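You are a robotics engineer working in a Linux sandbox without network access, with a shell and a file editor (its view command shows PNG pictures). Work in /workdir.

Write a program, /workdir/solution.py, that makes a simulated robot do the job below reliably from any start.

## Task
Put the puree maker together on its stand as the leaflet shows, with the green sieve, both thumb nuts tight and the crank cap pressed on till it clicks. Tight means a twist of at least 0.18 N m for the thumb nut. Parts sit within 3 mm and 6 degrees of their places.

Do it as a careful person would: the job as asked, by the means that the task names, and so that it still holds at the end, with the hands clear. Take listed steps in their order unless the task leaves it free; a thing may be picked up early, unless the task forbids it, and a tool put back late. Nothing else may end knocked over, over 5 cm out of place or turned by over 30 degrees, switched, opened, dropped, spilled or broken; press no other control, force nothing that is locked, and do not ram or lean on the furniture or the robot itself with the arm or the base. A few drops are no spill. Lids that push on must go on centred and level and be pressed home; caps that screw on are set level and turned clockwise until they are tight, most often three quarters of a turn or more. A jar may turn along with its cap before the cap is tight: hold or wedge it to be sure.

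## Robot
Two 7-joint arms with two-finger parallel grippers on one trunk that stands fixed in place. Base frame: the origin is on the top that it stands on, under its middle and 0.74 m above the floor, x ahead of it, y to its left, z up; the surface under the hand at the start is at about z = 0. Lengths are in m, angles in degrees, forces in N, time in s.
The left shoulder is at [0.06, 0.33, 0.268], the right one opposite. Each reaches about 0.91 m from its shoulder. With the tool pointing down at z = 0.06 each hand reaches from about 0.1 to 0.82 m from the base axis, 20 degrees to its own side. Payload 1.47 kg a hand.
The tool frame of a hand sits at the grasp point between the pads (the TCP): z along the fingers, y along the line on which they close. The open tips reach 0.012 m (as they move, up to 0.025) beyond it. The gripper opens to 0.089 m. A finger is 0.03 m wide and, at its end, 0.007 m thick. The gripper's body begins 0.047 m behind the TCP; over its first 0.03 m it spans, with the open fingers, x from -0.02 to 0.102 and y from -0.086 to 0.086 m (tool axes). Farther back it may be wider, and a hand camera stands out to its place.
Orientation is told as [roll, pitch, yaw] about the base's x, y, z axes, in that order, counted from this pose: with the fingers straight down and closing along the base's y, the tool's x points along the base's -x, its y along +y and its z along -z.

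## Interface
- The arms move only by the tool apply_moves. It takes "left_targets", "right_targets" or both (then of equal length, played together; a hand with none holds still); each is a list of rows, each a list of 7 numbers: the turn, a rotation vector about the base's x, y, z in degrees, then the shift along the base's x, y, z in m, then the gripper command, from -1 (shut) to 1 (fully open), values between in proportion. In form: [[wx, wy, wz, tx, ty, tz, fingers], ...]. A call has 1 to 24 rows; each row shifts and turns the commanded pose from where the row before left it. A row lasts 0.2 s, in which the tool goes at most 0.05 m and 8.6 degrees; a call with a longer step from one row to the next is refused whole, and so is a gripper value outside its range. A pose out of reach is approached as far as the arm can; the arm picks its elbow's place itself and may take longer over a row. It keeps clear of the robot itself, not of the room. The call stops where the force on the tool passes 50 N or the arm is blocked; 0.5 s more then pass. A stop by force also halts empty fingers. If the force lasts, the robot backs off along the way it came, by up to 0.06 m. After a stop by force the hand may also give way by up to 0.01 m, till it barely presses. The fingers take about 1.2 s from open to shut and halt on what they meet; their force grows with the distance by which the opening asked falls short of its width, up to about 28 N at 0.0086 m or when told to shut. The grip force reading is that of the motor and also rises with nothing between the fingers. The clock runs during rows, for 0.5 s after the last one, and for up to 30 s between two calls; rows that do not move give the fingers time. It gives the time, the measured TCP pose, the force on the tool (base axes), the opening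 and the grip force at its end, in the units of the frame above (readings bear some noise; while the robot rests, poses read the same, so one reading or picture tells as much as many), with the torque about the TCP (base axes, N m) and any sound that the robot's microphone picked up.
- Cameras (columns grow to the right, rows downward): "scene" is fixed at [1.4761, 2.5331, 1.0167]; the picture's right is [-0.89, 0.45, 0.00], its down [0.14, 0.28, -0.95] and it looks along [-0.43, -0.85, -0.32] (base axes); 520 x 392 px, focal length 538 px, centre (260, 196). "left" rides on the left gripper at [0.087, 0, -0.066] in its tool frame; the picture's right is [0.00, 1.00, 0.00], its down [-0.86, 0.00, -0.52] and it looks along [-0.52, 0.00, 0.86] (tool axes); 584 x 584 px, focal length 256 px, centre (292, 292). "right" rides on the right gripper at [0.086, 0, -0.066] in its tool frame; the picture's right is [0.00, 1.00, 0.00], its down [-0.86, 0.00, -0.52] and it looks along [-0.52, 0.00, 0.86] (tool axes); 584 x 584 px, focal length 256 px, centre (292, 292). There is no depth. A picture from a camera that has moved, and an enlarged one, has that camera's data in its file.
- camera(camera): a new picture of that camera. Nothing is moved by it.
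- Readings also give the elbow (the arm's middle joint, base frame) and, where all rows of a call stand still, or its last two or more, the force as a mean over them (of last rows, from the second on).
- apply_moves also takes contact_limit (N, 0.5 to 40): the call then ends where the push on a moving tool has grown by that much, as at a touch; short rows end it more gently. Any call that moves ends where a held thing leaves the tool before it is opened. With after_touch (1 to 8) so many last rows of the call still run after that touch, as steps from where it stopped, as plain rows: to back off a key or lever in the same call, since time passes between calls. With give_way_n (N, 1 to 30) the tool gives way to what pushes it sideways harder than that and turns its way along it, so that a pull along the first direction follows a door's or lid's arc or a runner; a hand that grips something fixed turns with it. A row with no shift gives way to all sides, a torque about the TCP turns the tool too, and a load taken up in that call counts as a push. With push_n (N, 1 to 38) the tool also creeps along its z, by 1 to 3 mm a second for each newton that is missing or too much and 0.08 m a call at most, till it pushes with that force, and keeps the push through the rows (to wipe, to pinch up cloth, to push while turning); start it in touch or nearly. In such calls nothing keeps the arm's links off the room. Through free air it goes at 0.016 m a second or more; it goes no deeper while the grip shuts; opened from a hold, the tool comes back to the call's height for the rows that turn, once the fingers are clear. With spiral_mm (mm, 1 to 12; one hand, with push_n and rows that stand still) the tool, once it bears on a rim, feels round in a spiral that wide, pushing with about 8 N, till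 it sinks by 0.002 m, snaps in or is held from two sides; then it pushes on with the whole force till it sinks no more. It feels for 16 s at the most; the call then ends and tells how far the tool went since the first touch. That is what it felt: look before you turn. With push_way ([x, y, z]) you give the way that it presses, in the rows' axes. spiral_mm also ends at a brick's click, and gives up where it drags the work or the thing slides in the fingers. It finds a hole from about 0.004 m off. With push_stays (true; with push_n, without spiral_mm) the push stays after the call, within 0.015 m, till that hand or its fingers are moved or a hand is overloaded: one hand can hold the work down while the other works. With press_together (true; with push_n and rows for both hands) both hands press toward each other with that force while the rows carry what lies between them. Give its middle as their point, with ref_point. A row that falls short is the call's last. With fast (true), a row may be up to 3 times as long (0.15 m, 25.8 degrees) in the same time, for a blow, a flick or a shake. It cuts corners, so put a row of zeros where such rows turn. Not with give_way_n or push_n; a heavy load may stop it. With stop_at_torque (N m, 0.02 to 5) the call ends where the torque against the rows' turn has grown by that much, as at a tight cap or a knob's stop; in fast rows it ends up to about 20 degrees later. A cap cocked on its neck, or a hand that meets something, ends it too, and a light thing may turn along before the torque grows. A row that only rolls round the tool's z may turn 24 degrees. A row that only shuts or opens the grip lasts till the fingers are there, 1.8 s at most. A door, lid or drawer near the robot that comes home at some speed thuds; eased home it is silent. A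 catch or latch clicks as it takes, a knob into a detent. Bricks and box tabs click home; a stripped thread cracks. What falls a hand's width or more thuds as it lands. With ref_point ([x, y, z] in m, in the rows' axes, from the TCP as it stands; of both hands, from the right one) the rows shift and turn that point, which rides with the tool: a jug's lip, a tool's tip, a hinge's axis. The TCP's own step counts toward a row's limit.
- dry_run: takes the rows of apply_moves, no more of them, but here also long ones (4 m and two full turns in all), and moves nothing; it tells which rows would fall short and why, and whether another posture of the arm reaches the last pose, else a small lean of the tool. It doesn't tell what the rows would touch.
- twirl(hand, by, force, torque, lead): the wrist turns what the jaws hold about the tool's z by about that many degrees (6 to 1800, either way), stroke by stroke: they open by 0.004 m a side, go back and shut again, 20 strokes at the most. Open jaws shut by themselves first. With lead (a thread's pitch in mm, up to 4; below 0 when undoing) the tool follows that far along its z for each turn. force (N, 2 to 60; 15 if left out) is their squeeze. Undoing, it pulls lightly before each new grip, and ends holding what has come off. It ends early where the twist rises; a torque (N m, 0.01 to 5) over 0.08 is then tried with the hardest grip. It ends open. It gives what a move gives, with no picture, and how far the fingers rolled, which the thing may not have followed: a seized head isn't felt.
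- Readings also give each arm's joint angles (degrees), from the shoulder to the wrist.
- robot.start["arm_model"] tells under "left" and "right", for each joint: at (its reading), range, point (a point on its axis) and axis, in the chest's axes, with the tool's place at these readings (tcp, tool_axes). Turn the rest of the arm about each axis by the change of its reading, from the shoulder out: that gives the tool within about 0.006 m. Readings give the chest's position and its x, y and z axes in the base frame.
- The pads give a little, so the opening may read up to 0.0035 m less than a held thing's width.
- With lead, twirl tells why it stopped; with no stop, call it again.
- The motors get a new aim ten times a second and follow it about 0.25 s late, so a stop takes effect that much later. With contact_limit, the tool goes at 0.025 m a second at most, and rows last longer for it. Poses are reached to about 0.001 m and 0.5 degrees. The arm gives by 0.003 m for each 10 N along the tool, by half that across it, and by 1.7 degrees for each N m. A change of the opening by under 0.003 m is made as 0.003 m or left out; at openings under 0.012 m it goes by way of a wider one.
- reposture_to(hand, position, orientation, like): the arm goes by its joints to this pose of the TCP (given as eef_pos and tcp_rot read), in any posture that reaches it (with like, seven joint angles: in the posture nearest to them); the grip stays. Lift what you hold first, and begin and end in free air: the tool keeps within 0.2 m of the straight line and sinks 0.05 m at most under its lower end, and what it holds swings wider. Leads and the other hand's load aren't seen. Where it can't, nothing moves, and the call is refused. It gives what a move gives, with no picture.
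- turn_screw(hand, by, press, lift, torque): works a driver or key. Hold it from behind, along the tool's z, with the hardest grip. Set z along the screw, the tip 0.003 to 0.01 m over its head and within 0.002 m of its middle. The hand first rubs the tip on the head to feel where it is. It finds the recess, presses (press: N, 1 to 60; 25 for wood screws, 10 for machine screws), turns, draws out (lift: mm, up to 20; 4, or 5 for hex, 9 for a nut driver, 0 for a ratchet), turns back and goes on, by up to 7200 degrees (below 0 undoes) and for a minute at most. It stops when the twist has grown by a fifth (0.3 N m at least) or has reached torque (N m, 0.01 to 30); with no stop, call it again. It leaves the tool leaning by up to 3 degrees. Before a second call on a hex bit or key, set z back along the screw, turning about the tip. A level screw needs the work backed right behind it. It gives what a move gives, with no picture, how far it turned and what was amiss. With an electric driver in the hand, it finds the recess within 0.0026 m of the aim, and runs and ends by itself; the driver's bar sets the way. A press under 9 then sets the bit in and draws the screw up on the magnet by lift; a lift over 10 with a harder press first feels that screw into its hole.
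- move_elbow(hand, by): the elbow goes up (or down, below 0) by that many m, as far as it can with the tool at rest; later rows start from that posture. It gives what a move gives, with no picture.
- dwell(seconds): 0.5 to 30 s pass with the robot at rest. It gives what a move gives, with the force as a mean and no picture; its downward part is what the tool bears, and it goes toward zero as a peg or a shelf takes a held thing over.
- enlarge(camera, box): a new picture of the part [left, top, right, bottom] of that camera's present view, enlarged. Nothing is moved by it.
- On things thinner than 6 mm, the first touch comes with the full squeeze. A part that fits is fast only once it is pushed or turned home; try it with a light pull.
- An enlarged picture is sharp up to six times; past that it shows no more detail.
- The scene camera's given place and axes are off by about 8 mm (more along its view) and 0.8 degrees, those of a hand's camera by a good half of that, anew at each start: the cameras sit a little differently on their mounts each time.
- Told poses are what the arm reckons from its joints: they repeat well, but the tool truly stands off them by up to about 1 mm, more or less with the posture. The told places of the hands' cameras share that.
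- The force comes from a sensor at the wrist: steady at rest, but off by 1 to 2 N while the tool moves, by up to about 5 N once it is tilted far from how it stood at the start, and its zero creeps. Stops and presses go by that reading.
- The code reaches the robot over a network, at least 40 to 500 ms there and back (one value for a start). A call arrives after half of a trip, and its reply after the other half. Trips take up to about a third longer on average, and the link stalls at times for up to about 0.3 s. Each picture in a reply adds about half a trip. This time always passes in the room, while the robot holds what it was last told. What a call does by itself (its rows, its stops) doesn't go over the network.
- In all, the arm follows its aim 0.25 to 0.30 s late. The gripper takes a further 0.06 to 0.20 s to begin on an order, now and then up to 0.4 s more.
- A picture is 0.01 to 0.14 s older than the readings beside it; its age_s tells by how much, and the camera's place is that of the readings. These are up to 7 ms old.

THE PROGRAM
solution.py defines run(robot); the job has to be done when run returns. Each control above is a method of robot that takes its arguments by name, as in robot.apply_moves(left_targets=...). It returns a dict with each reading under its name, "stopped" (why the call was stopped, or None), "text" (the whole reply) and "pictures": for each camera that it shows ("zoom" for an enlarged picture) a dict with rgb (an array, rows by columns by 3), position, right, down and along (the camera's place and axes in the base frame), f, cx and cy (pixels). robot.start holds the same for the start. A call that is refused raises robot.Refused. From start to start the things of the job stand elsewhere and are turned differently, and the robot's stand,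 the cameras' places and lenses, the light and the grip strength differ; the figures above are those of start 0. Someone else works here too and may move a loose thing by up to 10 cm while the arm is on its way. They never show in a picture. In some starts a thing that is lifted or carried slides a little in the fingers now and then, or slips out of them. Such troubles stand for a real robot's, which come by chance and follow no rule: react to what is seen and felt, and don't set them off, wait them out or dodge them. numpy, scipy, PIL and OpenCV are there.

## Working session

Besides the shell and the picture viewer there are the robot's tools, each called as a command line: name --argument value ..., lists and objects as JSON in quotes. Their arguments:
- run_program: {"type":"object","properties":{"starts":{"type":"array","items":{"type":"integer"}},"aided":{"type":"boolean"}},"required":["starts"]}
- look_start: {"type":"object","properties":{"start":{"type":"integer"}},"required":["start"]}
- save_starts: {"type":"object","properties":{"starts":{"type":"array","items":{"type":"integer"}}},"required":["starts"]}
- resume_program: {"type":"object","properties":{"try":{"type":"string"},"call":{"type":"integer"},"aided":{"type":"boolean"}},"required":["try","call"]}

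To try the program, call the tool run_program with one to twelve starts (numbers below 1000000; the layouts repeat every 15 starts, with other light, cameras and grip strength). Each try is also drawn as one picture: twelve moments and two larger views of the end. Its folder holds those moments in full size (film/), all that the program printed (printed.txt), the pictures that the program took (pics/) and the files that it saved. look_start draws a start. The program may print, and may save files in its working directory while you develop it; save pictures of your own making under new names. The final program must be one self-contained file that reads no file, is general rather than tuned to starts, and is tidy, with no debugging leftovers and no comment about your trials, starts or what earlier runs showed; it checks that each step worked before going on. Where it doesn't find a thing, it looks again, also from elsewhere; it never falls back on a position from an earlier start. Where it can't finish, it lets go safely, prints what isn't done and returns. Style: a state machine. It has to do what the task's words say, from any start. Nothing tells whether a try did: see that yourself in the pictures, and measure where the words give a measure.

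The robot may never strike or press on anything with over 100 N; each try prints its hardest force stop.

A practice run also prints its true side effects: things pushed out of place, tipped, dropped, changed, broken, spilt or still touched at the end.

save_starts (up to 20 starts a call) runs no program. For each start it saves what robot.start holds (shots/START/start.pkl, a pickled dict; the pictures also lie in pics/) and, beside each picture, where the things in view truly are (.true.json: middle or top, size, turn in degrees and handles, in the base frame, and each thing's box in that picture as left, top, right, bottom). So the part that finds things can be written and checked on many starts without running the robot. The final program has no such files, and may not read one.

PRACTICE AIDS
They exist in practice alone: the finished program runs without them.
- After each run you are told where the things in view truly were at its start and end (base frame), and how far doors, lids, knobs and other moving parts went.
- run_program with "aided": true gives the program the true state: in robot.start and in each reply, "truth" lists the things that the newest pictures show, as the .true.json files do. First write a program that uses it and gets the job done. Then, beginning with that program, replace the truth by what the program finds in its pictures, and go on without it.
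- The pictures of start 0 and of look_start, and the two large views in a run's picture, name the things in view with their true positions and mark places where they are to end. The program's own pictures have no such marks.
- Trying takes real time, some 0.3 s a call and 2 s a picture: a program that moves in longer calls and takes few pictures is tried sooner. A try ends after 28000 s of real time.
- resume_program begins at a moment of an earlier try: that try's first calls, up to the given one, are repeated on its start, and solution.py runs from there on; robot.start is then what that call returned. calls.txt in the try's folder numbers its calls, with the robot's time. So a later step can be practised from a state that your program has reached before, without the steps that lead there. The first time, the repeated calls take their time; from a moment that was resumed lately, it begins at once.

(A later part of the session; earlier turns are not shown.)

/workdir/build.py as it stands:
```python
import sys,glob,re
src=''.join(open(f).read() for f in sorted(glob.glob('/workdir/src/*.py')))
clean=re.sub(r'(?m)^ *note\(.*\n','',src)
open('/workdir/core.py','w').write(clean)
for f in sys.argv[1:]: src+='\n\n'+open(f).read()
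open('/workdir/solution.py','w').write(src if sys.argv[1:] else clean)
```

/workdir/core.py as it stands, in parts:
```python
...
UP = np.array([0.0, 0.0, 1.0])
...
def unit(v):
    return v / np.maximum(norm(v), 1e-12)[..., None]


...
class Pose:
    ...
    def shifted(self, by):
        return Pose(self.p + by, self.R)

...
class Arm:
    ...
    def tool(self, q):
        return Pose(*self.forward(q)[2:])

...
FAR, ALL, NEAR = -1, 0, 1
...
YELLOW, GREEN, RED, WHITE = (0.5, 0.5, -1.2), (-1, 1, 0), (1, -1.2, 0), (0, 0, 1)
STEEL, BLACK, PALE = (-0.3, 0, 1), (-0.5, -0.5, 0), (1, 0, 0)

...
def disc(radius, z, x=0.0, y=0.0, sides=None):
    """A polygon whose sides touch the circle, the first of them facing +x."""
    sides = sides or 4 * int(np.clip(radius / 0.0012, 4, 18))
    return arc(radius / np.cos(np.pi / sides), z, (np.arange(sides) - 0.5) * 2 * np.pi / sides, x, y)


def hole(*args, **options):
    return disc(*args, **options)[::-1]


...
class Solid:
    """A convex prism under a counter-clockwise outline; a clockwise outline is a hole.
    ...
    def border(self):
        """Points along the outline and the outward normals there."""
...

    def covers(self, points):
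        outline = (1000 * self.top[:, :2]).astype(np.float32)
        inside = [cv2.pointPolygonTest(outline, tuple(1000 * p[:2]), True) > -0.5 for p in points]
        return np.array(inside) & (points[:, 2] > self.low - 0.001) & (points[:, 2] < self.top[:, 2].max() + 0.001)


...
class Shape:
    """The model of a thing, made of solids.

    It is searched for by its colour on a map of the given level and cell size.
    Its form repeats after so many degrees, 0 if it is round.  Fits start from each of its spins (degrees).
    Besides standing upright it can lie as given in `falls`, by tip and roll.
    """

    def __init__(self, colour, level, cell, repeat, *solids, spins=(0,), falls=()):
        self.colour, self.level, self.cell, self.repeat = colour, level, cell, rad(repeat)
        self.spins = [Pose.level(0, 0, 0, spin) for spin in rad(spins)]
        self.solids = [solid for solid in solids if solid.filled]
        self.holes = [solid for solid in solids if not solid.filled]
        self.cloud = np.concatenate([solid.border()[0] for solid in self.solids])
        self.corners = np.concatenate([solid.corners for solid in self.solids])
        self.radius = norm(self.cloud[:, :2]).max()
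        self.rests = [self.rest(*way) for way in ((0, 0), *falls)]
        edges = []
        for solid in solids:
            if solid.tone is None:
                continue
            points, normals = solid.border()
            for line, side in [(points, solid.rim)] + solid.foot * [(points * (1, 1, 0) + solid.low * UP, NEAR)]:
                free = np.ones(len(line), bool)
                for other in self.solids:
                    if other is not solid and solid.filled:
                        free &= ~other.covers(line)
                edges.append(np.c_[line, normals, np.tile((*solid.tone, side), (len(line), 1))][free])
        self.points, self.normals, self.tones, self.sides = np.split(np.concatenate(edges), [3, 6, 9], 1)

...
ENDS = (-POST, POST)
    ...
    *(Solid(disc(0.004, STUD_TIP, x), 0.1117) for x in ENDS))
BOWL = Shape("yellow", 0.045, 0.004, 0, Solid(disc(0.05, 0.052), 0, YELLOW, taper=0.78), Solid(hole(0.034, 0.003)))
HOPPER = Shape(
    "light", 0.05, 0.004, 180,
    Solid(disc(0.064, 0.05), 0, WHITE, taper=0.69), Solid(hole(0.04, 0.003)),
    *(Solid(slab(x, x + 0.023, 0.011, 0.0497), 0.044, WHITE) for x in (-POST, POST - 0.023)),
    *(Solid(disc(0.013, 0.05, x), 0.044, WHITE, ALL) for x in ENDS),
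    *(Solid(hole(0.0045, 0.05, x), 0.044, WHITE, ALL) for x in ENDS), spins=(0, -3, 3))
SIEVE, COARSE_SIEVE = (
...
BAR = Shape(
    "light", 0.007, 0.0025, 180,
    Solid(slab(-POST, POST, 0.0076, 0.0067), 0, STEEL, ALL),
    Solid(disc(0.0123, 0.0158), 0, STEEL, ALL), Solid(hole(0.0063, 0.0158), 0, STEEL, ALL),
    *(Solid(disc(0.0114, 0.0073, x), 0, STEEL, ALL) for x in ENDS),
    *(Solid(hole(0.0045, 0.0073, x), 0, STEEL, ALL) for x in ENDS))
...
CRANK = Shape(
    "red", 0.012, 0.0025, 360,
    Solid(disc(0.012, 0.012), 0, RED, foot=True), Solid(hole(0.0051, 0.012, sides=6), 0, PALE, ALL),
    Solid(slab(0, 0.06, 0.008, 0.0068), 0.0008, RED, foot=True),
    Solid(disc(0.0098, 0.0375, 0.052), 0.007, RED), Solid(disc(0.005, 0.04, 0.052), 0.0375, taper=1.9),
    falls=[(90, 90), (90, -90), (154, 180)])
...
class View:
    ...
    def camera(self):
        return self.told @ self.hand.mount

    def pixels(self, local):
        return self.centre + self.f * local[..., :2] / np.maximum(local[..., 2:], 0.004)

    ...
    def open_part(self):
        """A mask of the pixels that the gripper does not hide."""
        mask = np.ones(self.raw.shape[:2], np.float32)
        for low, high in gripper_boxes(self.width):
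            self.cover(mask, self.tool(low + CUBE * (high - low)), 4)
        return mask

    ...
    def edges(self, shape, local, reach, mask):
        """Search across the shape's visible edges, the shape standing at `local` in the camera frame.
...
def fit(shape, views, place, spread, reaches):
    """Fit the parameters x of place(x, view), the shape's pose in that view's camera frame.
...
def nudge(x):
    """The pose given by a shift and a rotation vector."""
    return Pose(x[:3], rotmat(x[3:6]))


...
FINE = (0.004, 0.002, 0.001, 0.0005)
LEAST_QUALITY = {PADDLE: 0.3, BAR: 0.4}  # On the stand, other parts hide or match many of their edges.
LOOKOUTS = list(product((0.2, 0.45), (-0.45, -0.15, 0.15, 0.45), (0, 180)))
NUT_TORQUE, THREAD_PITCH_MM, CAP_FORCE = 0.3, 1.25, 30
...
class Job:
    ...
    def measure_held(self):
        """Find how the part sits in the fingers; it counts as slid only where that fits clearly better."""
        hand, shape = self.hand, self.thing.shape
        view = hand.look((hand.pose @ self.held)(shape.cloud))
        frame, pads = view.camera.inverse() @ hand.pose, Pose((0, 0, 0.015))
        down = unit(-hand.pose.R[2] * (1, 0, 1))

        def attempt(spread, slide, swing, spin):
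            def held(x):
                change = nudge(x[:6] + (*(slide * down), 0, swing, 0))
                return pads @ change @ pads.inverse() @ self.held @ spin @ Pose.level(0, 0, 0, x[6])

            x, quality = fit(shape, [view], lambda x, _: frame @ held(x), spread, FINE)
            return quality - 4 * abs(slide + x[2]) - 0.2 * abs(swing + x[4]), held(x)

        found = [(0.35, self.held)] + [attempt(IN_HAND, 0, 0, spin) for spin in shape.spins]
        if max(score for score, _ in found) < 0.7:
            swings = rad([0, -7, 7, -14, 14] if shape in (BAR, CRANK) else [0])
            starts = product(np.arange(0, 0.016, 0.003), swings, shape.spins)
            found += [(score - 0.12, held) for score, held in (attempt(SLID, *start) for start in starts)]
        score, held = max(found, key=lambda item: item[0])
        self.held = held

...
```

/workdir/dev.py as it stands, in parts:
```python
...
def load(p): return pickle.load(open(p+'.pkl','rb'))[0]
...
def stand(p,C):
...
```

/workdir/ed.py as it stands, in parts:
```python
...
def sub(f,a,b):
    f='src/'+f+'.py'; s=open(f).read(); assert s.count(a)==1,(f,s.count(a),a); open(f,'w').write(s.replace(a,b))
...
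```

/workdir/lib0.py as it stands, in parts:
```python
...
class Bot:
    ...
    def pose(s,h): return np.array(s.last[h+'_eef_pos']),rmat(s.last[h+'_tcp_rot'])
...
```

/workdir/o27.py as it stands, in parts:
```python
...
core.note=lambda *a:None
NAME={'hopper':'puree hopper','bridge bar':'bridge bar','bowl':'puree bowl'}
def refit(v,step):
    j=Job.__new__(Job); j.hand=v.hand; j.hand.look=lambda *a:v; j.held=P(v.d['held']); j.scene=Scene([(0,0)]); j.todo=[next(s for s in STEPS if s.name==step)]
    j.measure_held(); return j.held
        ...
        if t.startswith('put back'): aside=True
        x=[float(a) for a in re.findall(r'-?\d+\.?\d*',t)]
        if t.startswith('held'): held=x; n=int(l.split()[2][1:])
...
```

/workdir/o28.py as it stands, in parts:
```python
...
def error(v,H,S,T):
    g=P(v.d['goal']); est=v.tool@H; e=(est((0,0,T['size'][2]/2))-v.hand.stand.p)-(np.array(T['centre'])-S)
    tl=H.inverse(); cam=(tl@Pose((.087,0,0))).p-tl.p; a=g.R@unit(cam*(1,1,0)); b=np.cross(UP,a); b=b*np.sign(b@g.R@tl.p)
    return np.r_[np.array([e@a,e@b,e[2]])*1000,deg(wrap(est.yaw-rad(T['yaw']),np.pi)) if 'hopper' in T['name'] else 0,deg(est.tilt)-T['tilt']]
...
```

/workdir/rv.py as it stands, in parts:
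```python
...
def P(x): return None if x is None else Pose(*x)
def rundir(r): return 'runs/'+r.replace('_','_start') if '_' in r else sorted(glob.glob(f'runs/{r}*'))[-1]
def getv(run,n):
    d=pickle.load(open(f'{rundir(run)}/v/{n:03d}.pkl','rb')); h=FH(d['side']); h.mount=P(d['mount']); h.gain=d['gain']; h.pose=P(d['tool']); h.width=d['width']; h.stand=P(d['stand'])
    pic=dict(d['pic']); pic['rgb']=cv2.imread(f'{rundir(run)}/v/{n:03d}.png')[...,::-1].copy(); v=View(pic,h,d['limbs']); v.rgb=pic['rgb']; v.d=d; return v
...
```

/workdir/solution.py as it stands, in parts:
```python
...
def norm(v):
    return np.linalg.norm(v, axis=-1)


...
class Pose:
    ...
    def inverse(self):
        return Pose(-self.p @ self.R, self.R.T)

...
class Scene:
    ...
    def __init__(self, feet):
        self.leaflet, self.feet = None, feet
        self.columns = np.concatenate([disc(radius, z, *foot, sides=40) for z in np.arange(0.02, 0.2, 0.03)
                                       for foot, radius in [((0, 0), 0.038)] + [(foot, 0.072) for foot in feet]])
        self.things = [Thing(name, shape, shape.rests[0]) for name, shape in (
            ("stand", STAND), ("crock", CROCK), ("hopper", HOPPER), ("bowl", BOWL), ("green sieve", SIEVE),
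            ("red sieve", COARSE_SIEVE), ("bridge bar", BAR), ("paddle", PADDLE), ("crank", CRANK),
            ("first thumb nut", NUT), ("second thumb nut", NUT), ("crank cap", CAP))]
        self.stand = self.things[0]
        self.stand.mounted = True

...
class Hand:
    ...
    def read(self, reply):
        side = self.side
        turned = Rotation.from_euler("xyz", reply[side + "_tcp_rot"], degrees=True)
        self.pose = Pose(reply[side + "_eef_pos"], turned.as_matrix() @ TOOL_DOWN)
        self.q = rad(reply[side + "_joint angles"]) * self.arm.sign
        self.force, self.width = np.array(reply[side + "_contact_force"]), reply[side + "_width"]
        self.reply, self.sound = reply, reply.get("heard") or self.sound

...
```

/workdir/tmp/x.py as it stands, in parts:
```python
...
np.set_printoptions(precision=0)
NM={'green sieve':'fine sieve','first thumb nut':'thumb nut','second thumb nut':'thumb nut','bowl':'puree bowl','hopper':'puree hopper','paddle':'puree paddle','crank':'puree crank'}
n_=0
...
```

View /workdir/tmp/a.png

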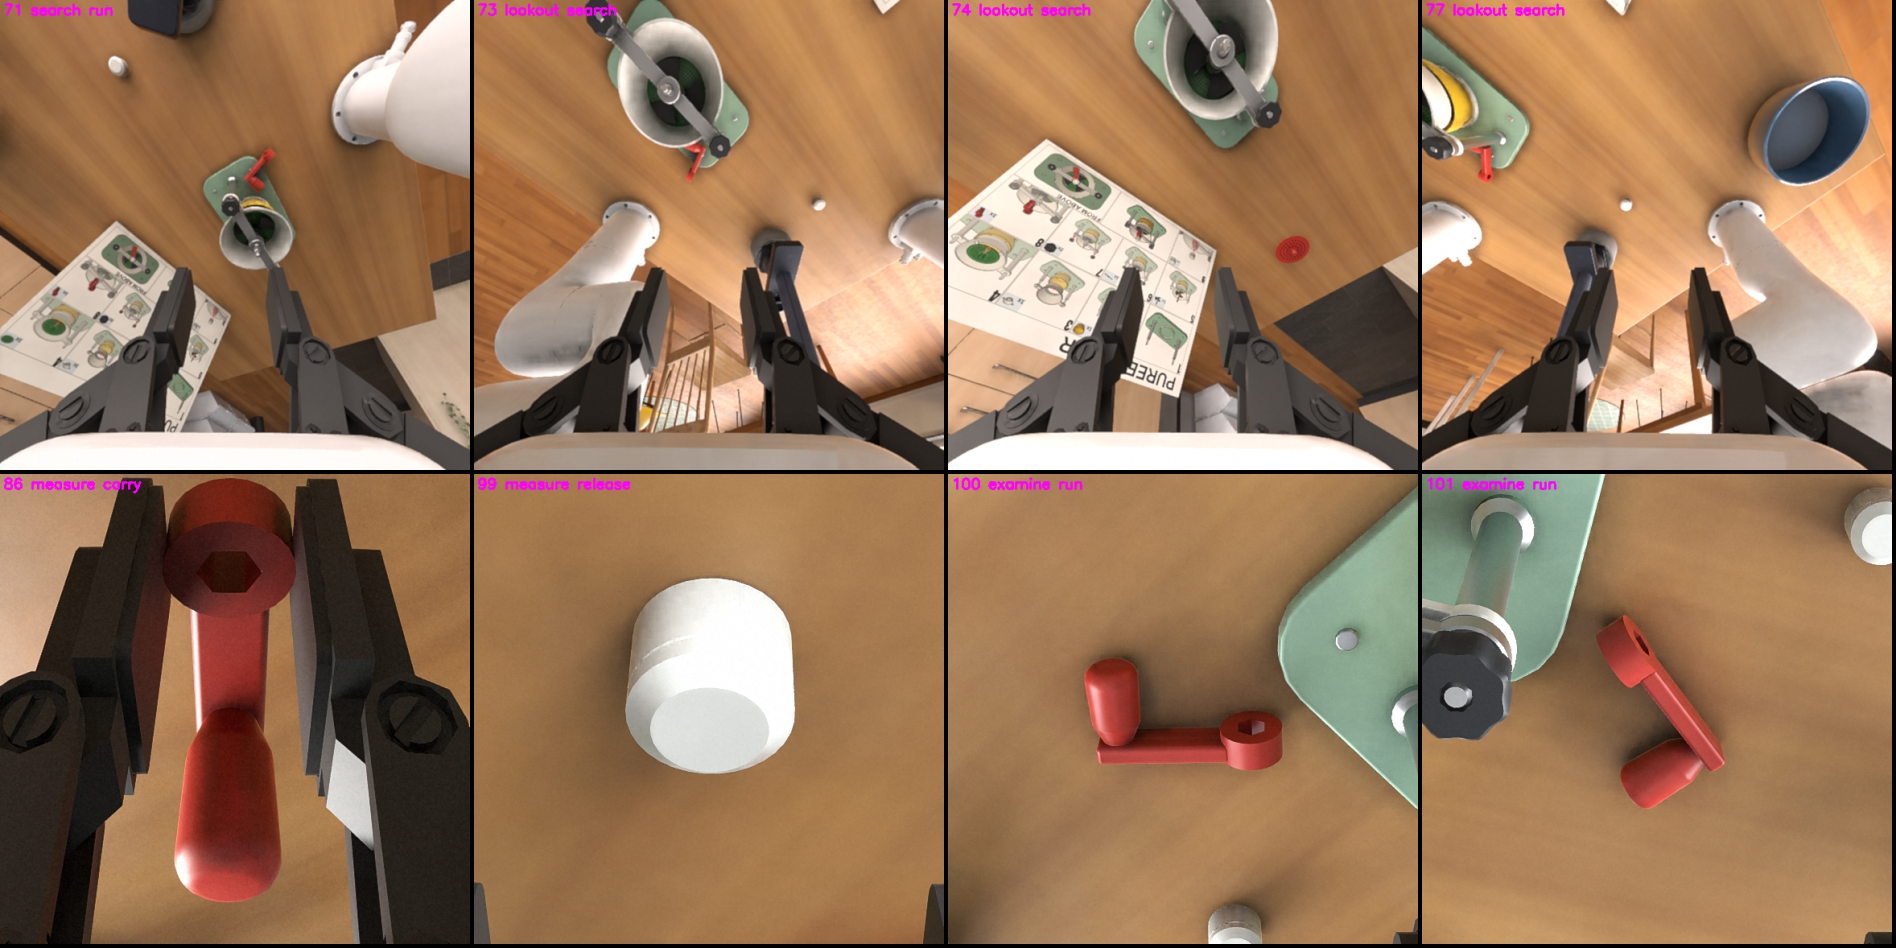

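```bash
cd /workdir && cat > o32.py <<'E'
from rv import *
import re
np.set_printoptions(precision=3)
NM={'bowl':'puree bowl','hopper':'puree hopper','green sieve':'fine sieve','paddle':'puree paddle','bridge bar':'bridge bar','crank':'puree crank','crank cap':'crank cap'}
runs=0
for f in sorted(glob.glob('runs/0*/log.txt')):
    run=f.split('/')[1].replace('_start','_'); sol=open(f.replace('log.txt','solution.py')).read()
    if int(run[:3])<11 or '_slip' in sol or 'DROP' in sol or 'TRACK' in sol or 'FORCED' in sol: continue
    runs+=1; L=open(f).read().split('\n')
    for i,l in enumerate(L):
        if ' LOST ' in l:
            n=int(l.split()[2][1:]); d=pickle.load(open(f'{rundir(run)}/v/{n:03d}.pkl','rb')); p=np.array([float(a) for a in re.findall(r'-?\d+\.?\d*',l.split('LOST')[1])][:3]); S=P(d['stand'])
            name=NM.get(d['step'],'thumb nut'); before=P(d['things'][d['step']][0]); land=None
            for k in range(n+1,n+6):
                try: T=[t for t in pickle.load(open(f'{rundir(run)}/v/{k:03d}.pkl','rb'))['truth'] or [] if t['name']==name]
                except FileNotFoundError: break
                if T: land=min(T,key=lambda t:norm(np.array(t['centre'][:2])-p[:2])); break
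            print(f"{run:8s}{d['step']:17s} from start {norm((p-before.p)[:2]):.2f} to goal {norm((p-P(d['goal']).p)[:2]):.2f} z {p[2]:.2f}", land and f"landed {S.inverse()(land['centre'])} moved {norm(np.array(land['centre'][:2])-p[:2]):.2f} tilt {land.get('tilt')}")
print(runs)
E
python3 o32.py
```

```text
012_21  first thumb nut   from start 0.04 to goal 0.09 z 0.20 landed [-0.194  0.004  0.009] moved 0.02 tilt 0
012_26  hopper            from start 0.06 to goal 0.24 z 0.21 landed [-0.231  0.141  0.025] moved 0.09 tilt 0
012_29  first thumb nut   from start 0.07 to goal 0.08 z 0.21 landed [-0.167  0.018  0.009] moved 0.02 tilt 180
012_29  first thumb nut   from start 0.08 to goal 0.01 z 0.16 landed [-0.012  0.104  0.009] moved 0.12 tilt 0
013_1   bridge bar        from start 0.03 to goal 0.28 z 0.06 landed [ 0.298 -0.074  0.008] moved 0.03 tilt 0
017_0   first thumb nut   from start 0.20 to goal 0.01 z 0.17 landed [-0.084  0.196  0.009] moved 0.19 tilt 180
017_0   second thumb nut  from start 0.16 to goal 0.01 z 0.17 landed [0.085 0.    0.172] moved 0.01 tilt 0
017_0   crank cap         from start 0.19 to goal 0.01 z 0.19 landed [-0.001  0.029  0.083] moved 0.02 tilt 180
017_12  first thumb nut   from start 0.28 to goal 0.00 z 0.17 landed [0.093 0.083 0.009] moved 0.20 tilt 180
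017_12  second thumb nut  from start 0.14 to goal 0.00 z 0.17 landed [ 0.147 -0.025  0.009] moved 0.06 tilt 180
017_12  crank cap         from start 0.40 to goal 0.00 z 0.19 landed [-0.005  0.03   0.085] moved 0.03 tilt 88
017_9   first thumb nut   from start 0.28 to goal 0.01 z 0.17 landed [-0.099 -0.121  0.009] moved 0.12 tilt 180
017_9   second thumb nut  from start 0.10 to goal 0.01 z 0.17 landed [-0.086 -0.001  0.134] moved 0.16 tilt 0
017_9   crank cap         from start 0.21 to goal 0.00 z 0.19 landed [-0.006  0.025  0.087] moved 0.02 tilt 105
020_41  first thumb nut   from start 0.22 to goal 0.09 z 0.14 landed [ 0.154 -0.     0.009] moved 0.02 tilt 0
020_41  first thumb nut   from start 0.13 to goal 0.22 z 0.18 landed [0.107 0.094 0.013] moved 0.08 tilt 90
020_44  bridge bar        from start 0.13 to goal 0.17 z 0.12 landed [0.222 0.06  0.008] moved 0.06 tilt 0
020_44  crank cap         from start 0.15 to goal 0.00 z 0.06 landed [0.203 0.008 0.01 ] moved 0.03 tilt 0
020_48  crank             from start 0.15 to goal 0.19 z 0.10 landed [0.186 0.08  0.02 ] moved 0.02 tilt 0
021_54  hopper            from start 0.20 to goal 0.06 z 0.13 landed [0.001 0.    0.137] moved 0.06 tilt 1
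024_116 crank             from start 0.08 to goal 0.12 z 0.20 landed [ 0.073 -0.065  0.02 ] moved 0.06 tilt 92
024_118 green sieve       from start 0.31 to goal 0.01 z 0.20 landed [-0.     0.001  0.106] moved 0.01 tilt 0
024_119 hopper            from start 0.07 to goal 0.25 z 0.09 landed [-0.23   0.131  0.025] moved 0.07 tilt 0
024_119 crank             from start 0.11 to goal 0.12 z 0.20 landed [ 0.15  -0.064  0.012] moved 0.08 tilt 87
64
```

```bash
cd /workdir
cp -r src tmp/src_v7b; cat > o33.py <<'E'
# tune edge radii of a rim-held part against the truth
from o28 import *
from multiprocessing import Pool
np.set_printoptions(precision=2)
which=sys.argv[1]; SHP=SH[which]; C=[c for c in pickle.load(open(f'tmp/{which[0]}c.pkl','rb')) if c[3]['tilt']<5 and c[:2]!=('021_54',45)]
VS=[getv(c[0],c[1]) for c in C]
H0=[]
for v,c in zip(VS,C):
    H=refit(v,which); e=error(v,H,*c[2:]); est=v.tool@H
    true=(np.array(c[3]['centre'])-c[2]+v.hand.stand.p); H0.append(v.tool.inverse()@est.shifted(true-est((0,0,c[3]['size'][2]/2))))
BR=(.6,.6,0)
def groups(p):
    if which=='hopper':
        return [Solid(disc(p[0],.05),0,WHITE),Solid(disc(p[1],0.),0,WHITE,NEAR),Solid(hole(p[2],.05),0,WHITE,FAR),Solid(hole(p[3],0.),0,WHITE,NEAR),
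           *(Solid(disc(p[4],.05,x),0,WHITE,ALL) for x in ENDS),*(Solid(hole(p[5],.05,x),0,WHITE,ALL) for x in ENDS)]
    return [Solid(disc(p[0],.052),0,YELLOW),Solid(disc(p[1],0.),0,YELLOW,NEAR),Solid(hole(p[2],.052),0,BR,FAR)]
def residuals(p):
    G=groups(p); out=[[] for g in G]; found=[[] for g in G]; E=[]; Q=[]
    sh=_c.copy(SHP) if False else __import__('copy').copy(SHP)
    def put(gs):
        pts=[g.border() for g in gs]; sh.points=np.concatenate([a for a,_ in pts]); sh.normals=np.concatenate([b for _,b in pts])
        sh.tones=np.concatenate([[g.tone]*len(a) for g,(a,_) in zip(gs,pts)]).astype(float); sh.sides=np.concatenate([[[g.rim]]*len(a) for g,(a,_) in zip(gs,pts)]).astype(float)
        if which=='hopper':
            k=~((abs(sh.points[:,1])<.0112)&(abs(sh.points[:,0])>.0625)&(abs(sh.points[:,0])<.08)&(sh.points[:,2]>.04)); sh.points,sh.normals,sh.tones,sh.sides=sh.points[k],sh.normals[k],sh.tones[k],sh.sides[k]
    for v,H,c in zip(VS,H0,C):
        put(G); fr=v.camera.inverse()@v.tool
        x,q=fit(sh,[v],lambda x,_:fr@H@nudge(x),(.003,.003,.003,.04,.04,.04 if which=='hopper' else 1e-6),(.002,.001,.0005,.0005)); H2=H@nudge(x); E.append(error(v,H2,*c[2:])); Q.append(q); m=v.open_part()
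        for i,g in enumerate(G):
            put([g]); pts,at,n,ok=v.edges(sh,fr@H2,.001,m)
            if len(pts): r=((at-v.pixels((fr@H2)(pts)))*n).sum(1)*(fr@H2)(pts)[:,2]/v.f*1000; out[i]+=list(r[ok]); found[i]+=list(ok&(abs(r)<.4))
    return np.array(E),np.array(Q),out,found
for arg in sys.argv[2:]:
    p=np.array(eval(arg))/1000; E,Q,out,found=residuals(p)
    print(p*1000,'err med',np.median(E,0),'sd',E.std(0),'max',abs(E).max(0),'q',Q.mean().round(2))
    print('   resid',[f'{np.median(o):.2f}/{np.mean(f):.2f}/{len(f)//len(C)}' if o else '-' for o,f in zip(out,found)])
E
python3 o33.py hopper "[64,44,61.2,35,13,4.5]" ; python3 o33.py bowl "[50,36,47]" "[49.5,36,47]"
```

```text
[ 64.00  44.00  61.20  35.00  13.00   4.50] err med [ 0.12  0.61  0.04  0.04 -0.04] sd [ 0.36  0.67  0.47  0.55  0.40] max [ 0.90  1.95  1.28  1.44  1.00] q 0.71
   resid ['-0.01/0.78/29', '0.35/0.54/25', '0.01/0.71/17', '-0.01/0.67/34', '-0.26/0.44/13', '-0.20/0.44/17', '-0.00/0.78/14', '0.00/0.64/19']
[ 50.00  36.00  47.00] err med [-0.21  0.00 -0.41  0.00 -0.02] sd [ 0.49  0.54  0.40  0.00  0.26] max [ 1.40  1.38  1.01  0.00  0.68] q 0.8
   resid ['-0.01/0.90/28', '0.02/0.70/28', '0.00/0.75/21']
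[ 49.50  36.00  47.00] err med [ 0.02  0.05 -0.09  0.00 -0.01] sd [ 0.49  0.52  0.37  0.00  0.25] max [ 1.29  1.33  0.74  0.00  0.60] q 0.76
   resid ['0.01/0.83/28', '0.01/0.71/28', '-0.00/0.76/21']
```

```bash
cd /workdir && python3 o33.py hopper "[64,44.6,61.2,35,13,4.5]" "[64.2,44.8,61.3,35,13,4.5]" "[64.2,45,61.4,35.1,13,4.5]" "[64.4,45,61.5,35.2,13,4.5]"; python3 o33.py bowl "[49.7,36,47]"
```

```text
[ 64.00  44.60  61.20  35.00  13.00   4.50] err med [ 0.04  0.19 -0.14  0.05 -0.15] sd [ 0.43  0.67  0.47  0.49  0.37] max [ 1.02  1.88  1.28  1.11  0.76] q 0.73
   resid ['0.01/0.78/29', '-0.02/0.86/25', '0.00/0.77/17', '0.06/0.68/34', '-0.11/0.46/13', '-0.23/0.42/17', '-0.02/0.74/14', '-0.02/0.69/19']
[ 64.20  44.80  61.30  35.00  13.00   4.50] err med [-0.18  0.02 -0.26 -0.03 -0.19] sd [ 0.43  0.65  0.46  0.48  0.35] max [ 1.25  1.95  1.50  1.31  0.79] q 0.74
   resid ['-0.00/0.79/29', '-0.05/0.88/25', '0.01/0.78/17', '0.08/0.67/34', '-0.05/0.49/13', '-0.11/0.49/17', '-0.03/0.77/14', '0.00/0.67/19']
[ 64.20  45.00  61.40  35.10  13.00   4.50] err med [-0.15 -0.00 -0.21  0.02 -0.16] sd [ 0.44  0.65  0.50  0.53  0.38] max [ 1.38  2.08  1.39  1.25  1.11] q 0.74
   resid ['0.00/0.77/29', '-0.15/0.79/25', '0.01/0.76/17', '0.11/0.63/34', '-0.07/0.48/13', '-0.07/0.53/17', '-0.02/0.75/14', '0.01/0.67/19']
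[ 64.40  45.00  61.50  35.20  13.00   4.50] err med [-0.17  0.04 -0.31 -0.01 -0.22] sd [ 0.43  0.61  0.53  0.55  0.39] max [ 1.50  2.02  1.61  1.56  1.18] q 0.73
   resid ['-0.01/0.75/29', '-0.08/0.79/25', '0.00/0.74/17', '0.11/0.61/34', '-0.06/0.47/13', '-0.05/0.56/17', '-0.02/0.69/14', '0.02/0.62/19']
[ 49.70  36.00  47.00] err med [-0.07  0.04 -0.21  0.00  0.00] sd [ 0.50  0.55  0.40  0.00  0.28] max [ 1.24  1.38  0.85  0.00  0.88] q 0.79
   resid ['0.00/0.91/28', '0.01/0.70/28', '-0.01/0.74/21']
```

```bash
cd /workdir && cat ed.py && python3 - <<'E'
from ed import *
sub('c_shape','''    def covers(self, points):''','''    def edges(self):
        """The edges that show: their points, outward normals and side."""
        points, normals = self.border()
        yield points, normals, self.rim
        if self.foot:
            inset, drop = (1 - self.taper) * (points - self.top.mean(0)), points[:, 2:] - self.low
            yield points - inset - drop * UP, unit(normals - norm(inset)[:, None] / drop * UP), NEAR

    def covers(self, points):''')
sub('c_shape','''    Besides standing upright it can lie as given in `falls`, by tip and roll.
''','''    Besides standing upright it can lie as given in `falls`, by tip and roll.
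    The outlines in `lines` are further edges to fit, and no part of its bulk.
''')
sub('c_shape','spins=(0,), falls=()):','spins=(0,), falls=(), lines=()):')
sub('c_shape','''        for solid in solids:
            if solid.tone is None:
                continue
            points, normals = solid.border()
            for line, side in [(points, solid.rim)] + solid.foot * [(points * (1, 1, 0) + solid.low * UP, NEAR)]:
''','''        for solid in (*solids, *lines):
            for line, normals, side in solid.edges() if solid.tone else ():
''')
sub('c_shape','''BOWL = Shape("yellow", 0.045, 0.004, 0, Solid(disc(0.05, 0.052), 0, YELLOW, taper=0.78), Solid(hole(0.034, 0.003)))''',
'''BOWL = Shape(
    "yellow", 0.045, 0.004, 0,
    Solid(disc(0.0497, 0.052), 0, YELLOW, foot=True, taper=0.724), Solid(hole(0.034, 0.003)),
    lines=[Solid(hole(0.047, 0.052), 0, BRIGHT)])''')
sub('c_shape','Solid(disc(0.064, 0.05), 0, WHITE, taper=0.69)','Solid(disc(0.064, 0.05), 0, WHITE, foot=True, taper=0.698)')
sub('c_shape','''for x in ENDS), spins=(0, -3, 3))''','''for x in ENDS),
    spins=(0, -3, 3), lines=[Solid(hole(0.0612, 0.05), 0, WHITE), Solid(hole(0.035, 0.0), 0, WHITE, NEAR)])''')
sub('c_shape','STEEL, BLACK, PALE = (-0.3, 0, 1), (-0.5, -0.5, 0), (1, 0, 0)','STEEL, BLACK, PALE, BRIGHT = (-0.3, 0, 1), (-0.5, -0.5, 0), (1, 0, 0), (0.6, 0.6, 0)')
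sub('h_job','''            x, quality = fit(shape, [view], lambda x, _: frame @ held(x), spread, FINE)''','''            x, quality = fit(shape, [view], lambda x, _: frame @ held(x), play * np.array(spread), FINE)''')
sub('h_job','''        down = unit(-hand.pose.R[2] * (1, 0, 1))
''','''        down, play = unit(-hand.pose.R[2] * (1, 0, 1)), PLAY if shape in RIM_HELD else 1
''')
sub('h_job','if shape in (BAR, CRANK) else [0])','if shape in (BAR, CRANK, *RIM_HELD) else [0])')
sub('h_job','''LOOKOUTS =''','''RIM_HELD, PLAY = (BOWL, HOPPER), 3  # These sit so many times less exactly in the fingers, and swing easily.
LOOKOUTS =''')
E
python3 build.py t_dev.py; cat > o34.py <<'E'
# replay both in-hand fits (after lift, before seat) from the prior of the grasp
from o28 import *
from multiprocessing import Pool
np.set_printoptions(precision=2)
def one(a):
    which,(run,n,S,T)=a; v=getv(run,n); q=[0,0]; core.note=lambda *a:q.__setitem__(slice(0,2),(a[2],a[5]))
    H=refit(v,which); return np.r_[error(v,H,S,T),q]
if __name__=='__main__':
  for which in sys.argv[2:]:
    C=pickle.load(open(f'tmp/{which[0]}c.pkl','rb'))
    for play in eval(sys.argv[1]):
        core.PLAY=play
        with Pool(2) as p: E=np.array(p.map(one,[(which,c) for c in C]))
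        print(which,play,'med',np.median(E,0),'p90',np.percentile(abs(E),90,0))
        for c,e in zip(C,E):
            if norm(e[:2])>1.8 or abs(e[3])>1.3 or c[3]['tilt']>4: print('    ',c[:2],c[3]['tilt'],e)
E
python3 o34.py "[3,5]" hopper bowl
```

```text
import re
def sub(f,a,b):
    f='src/'+f+'.py'; s=open(f).read(); assert s.count(a)==1,(f,s.count(a),a); open(f,'w').write(s.replace(a,b))
def body(name,new,f='h_job'):
    f='src/'+f+'.py'; s=open(f).read()
    m=re.search(r'(?ms)^    def %s\(self.*?(?=^\n(    def|    @|    #|\n(def|class|#|@) ?)|\Z)'%name,s); open(f,'w').write(s[:m.start()]+new.lstrip('\n')+s[m.end():])
def func(f,name,new):
    f='src/'+f+'.py'; s=open(f).read()
    m=re.search(r'(?ms)^def %s\(.*?(?=^\n\n\S|\Z)'%name,s); open(f,'w').write(s[:m.start()]+new.lstrip('\n')+s[m.end():])
hopper 3 med [ 0.01 -0.13 -0.17  0.08  0.05  0.00  0.00] p90 [ 0.77  1.36  1.09  0.83  0.68  0.00  0.00]
     ('020_35', 50) 6 [ 0.38 -0.73 -0.53  0.50 -0.36  0.00  0.00]
     ('020_35', 51) 11 [ 0.69 -0.86 -0.55 -0.75  0.30  0.00  0.00]
     ('021_45', 43) 1 [ 0.09  1.84 -1.04  0.07 -0.32  0.00  0.00]
     ('021_46', 43) 2 [ 0.22 -2.99 -1.66  0.90  0.52  0.00  0.00]
     ('021_46', 44) 3 [-0.03 -3.40 -1.61  0.08  0.69  0.00  0.00]
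     ('021_52', 39) 5 [ 0.03 -0.58  0.39 -0.82  0.17  0.00  0.00]
     ('021_52', 40) 10 [ 0.05 -0.24  0.42 -0.48  0.38  0.00  0.00]
     ('021_54', 33) 1 [-0.09 -2.25 -0.60  1.42  0.81  0.00  0.00]
     ('021_54', 44) 11 [ -1.83  -0.73  21.49  -0.90 -10.96   0.00   0.00]
     ('024_114', 34) 7 [-0.40 -0.99 -0.60  0.72  0.17  0.00  0.00]
     ('024_114', 35) 10 [-0.42 -0.17 -0.57 -0.30  0.69  0.00  0.00]
     ('024_117', 32) 5 [ 0.52 -1.52 -0.28 -0.04  0.05  0.00  0.00]
     ('024_117', 33) 5 [ 0.30 -3.08 -1.29  0.82  1.44  0.00  0.00]
hopper 5 med [ 0.00  0.02 -0.15  0.11 -0.02  0.00  0.00] p90 [ 0.77  1.45  1.05  0.86  0.58  0.00  0.00]
     ('020_35', 50) 6 [ 0.42 -0.60 -0.41  0.53 -0.31  0.00  0.00]
     ('020_35', 51) 11 [ 0.70 -0.82 -0.52 -0.76  0.31  0.00  0.00]
     ('021_45', 43) 1 [ 0.09  1.84 -1.04  0.06 -0.31  0.00  0.00]
     ('021_46', 43) 2 [ 0.23 -2.78 -1.54  0.87  0.49  0.00  0.00]
     ('021_46', 44) 3 [-0.03 -3.10 -1.47  0.09  0.65  0.00  0.00]
     ('021_52', 39) 5 [ 0.00 -0.32  0.48 -0.86  0.06  0.00  0.00]
     ('021_52', 40) 10 [-0.27 -1.25 -0.12  0.73  1.06  0.00  0.00]
     ('021_54', 33) 1 [-0.21 -1.83 -0.23  0.40  0.48  0.00  0.00]
     ('021_54', 44) 11 [ -1.83  -0.73  21.49  -0.90 -10.96   0.00   0.00]
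     ('024_114', 34) 7 [-0.59 -0.91 -0.57  0.16 -0.06  0.00  0.00]
     ('024_114', 35) 10 [-0.18  0.56  0.14 -1.25 -0.07  0.00  0.00]
     ('024_117', 32) 5 [ 0.34 -2.16 -0.58  0.53  0.40  0.00  0.00]
     ('024_117', 33) 5 [ 0.37 -1.88 -0.85  1.32  1.51  0.00  0.00]
bowl 3 med [-0.05  0.04 -0.22  0.00 -0.05  0.00  0.00] p90 [ 0.83  1.01  0.71  0.00  0.50  0.00  0.00]
     ('020_31', 26) 1 [ 0.93  1.64  1.22  0.00 -0.44  0.00  0.00]
bowl 5 med [ 0.03  0.06 -0.16  0.00  0.01  0.00  0.00] p90 [ 0.94  1.05  0.70  0.00  0.54  0.00  0.00]
     ('020_31', 26) 1 [ 0.96  1.83  1.35  0.00 -0.58  0.00  0.00]
```

```bash
cd /workdir; wc -l src/*.py; cat build.py
```

```text
   97 src/a_base.py
   92 src/b_kin.py
  199 src/c_shape.py
  201 src/d_view.py
  160 src/e_scene.py
  129 src/f_hand.py
  306 src/g_plan.py
  477 src/h_job.py
 1661 total
import sys,glob,re
src=''.join(open(f).read() for f in sorted(glob.glob('/workdir/src/*.py')))
clean=re.sub(r'(?m)^ *note\(.*\n','',src)
open('/workdir/core.py','w').write(clean)
for f in sys.argv[1:]: src+='\n\n'+open(f).read()
open('/workdir/solution.py','w').write(src if sys.argv[1:] else clean)
```

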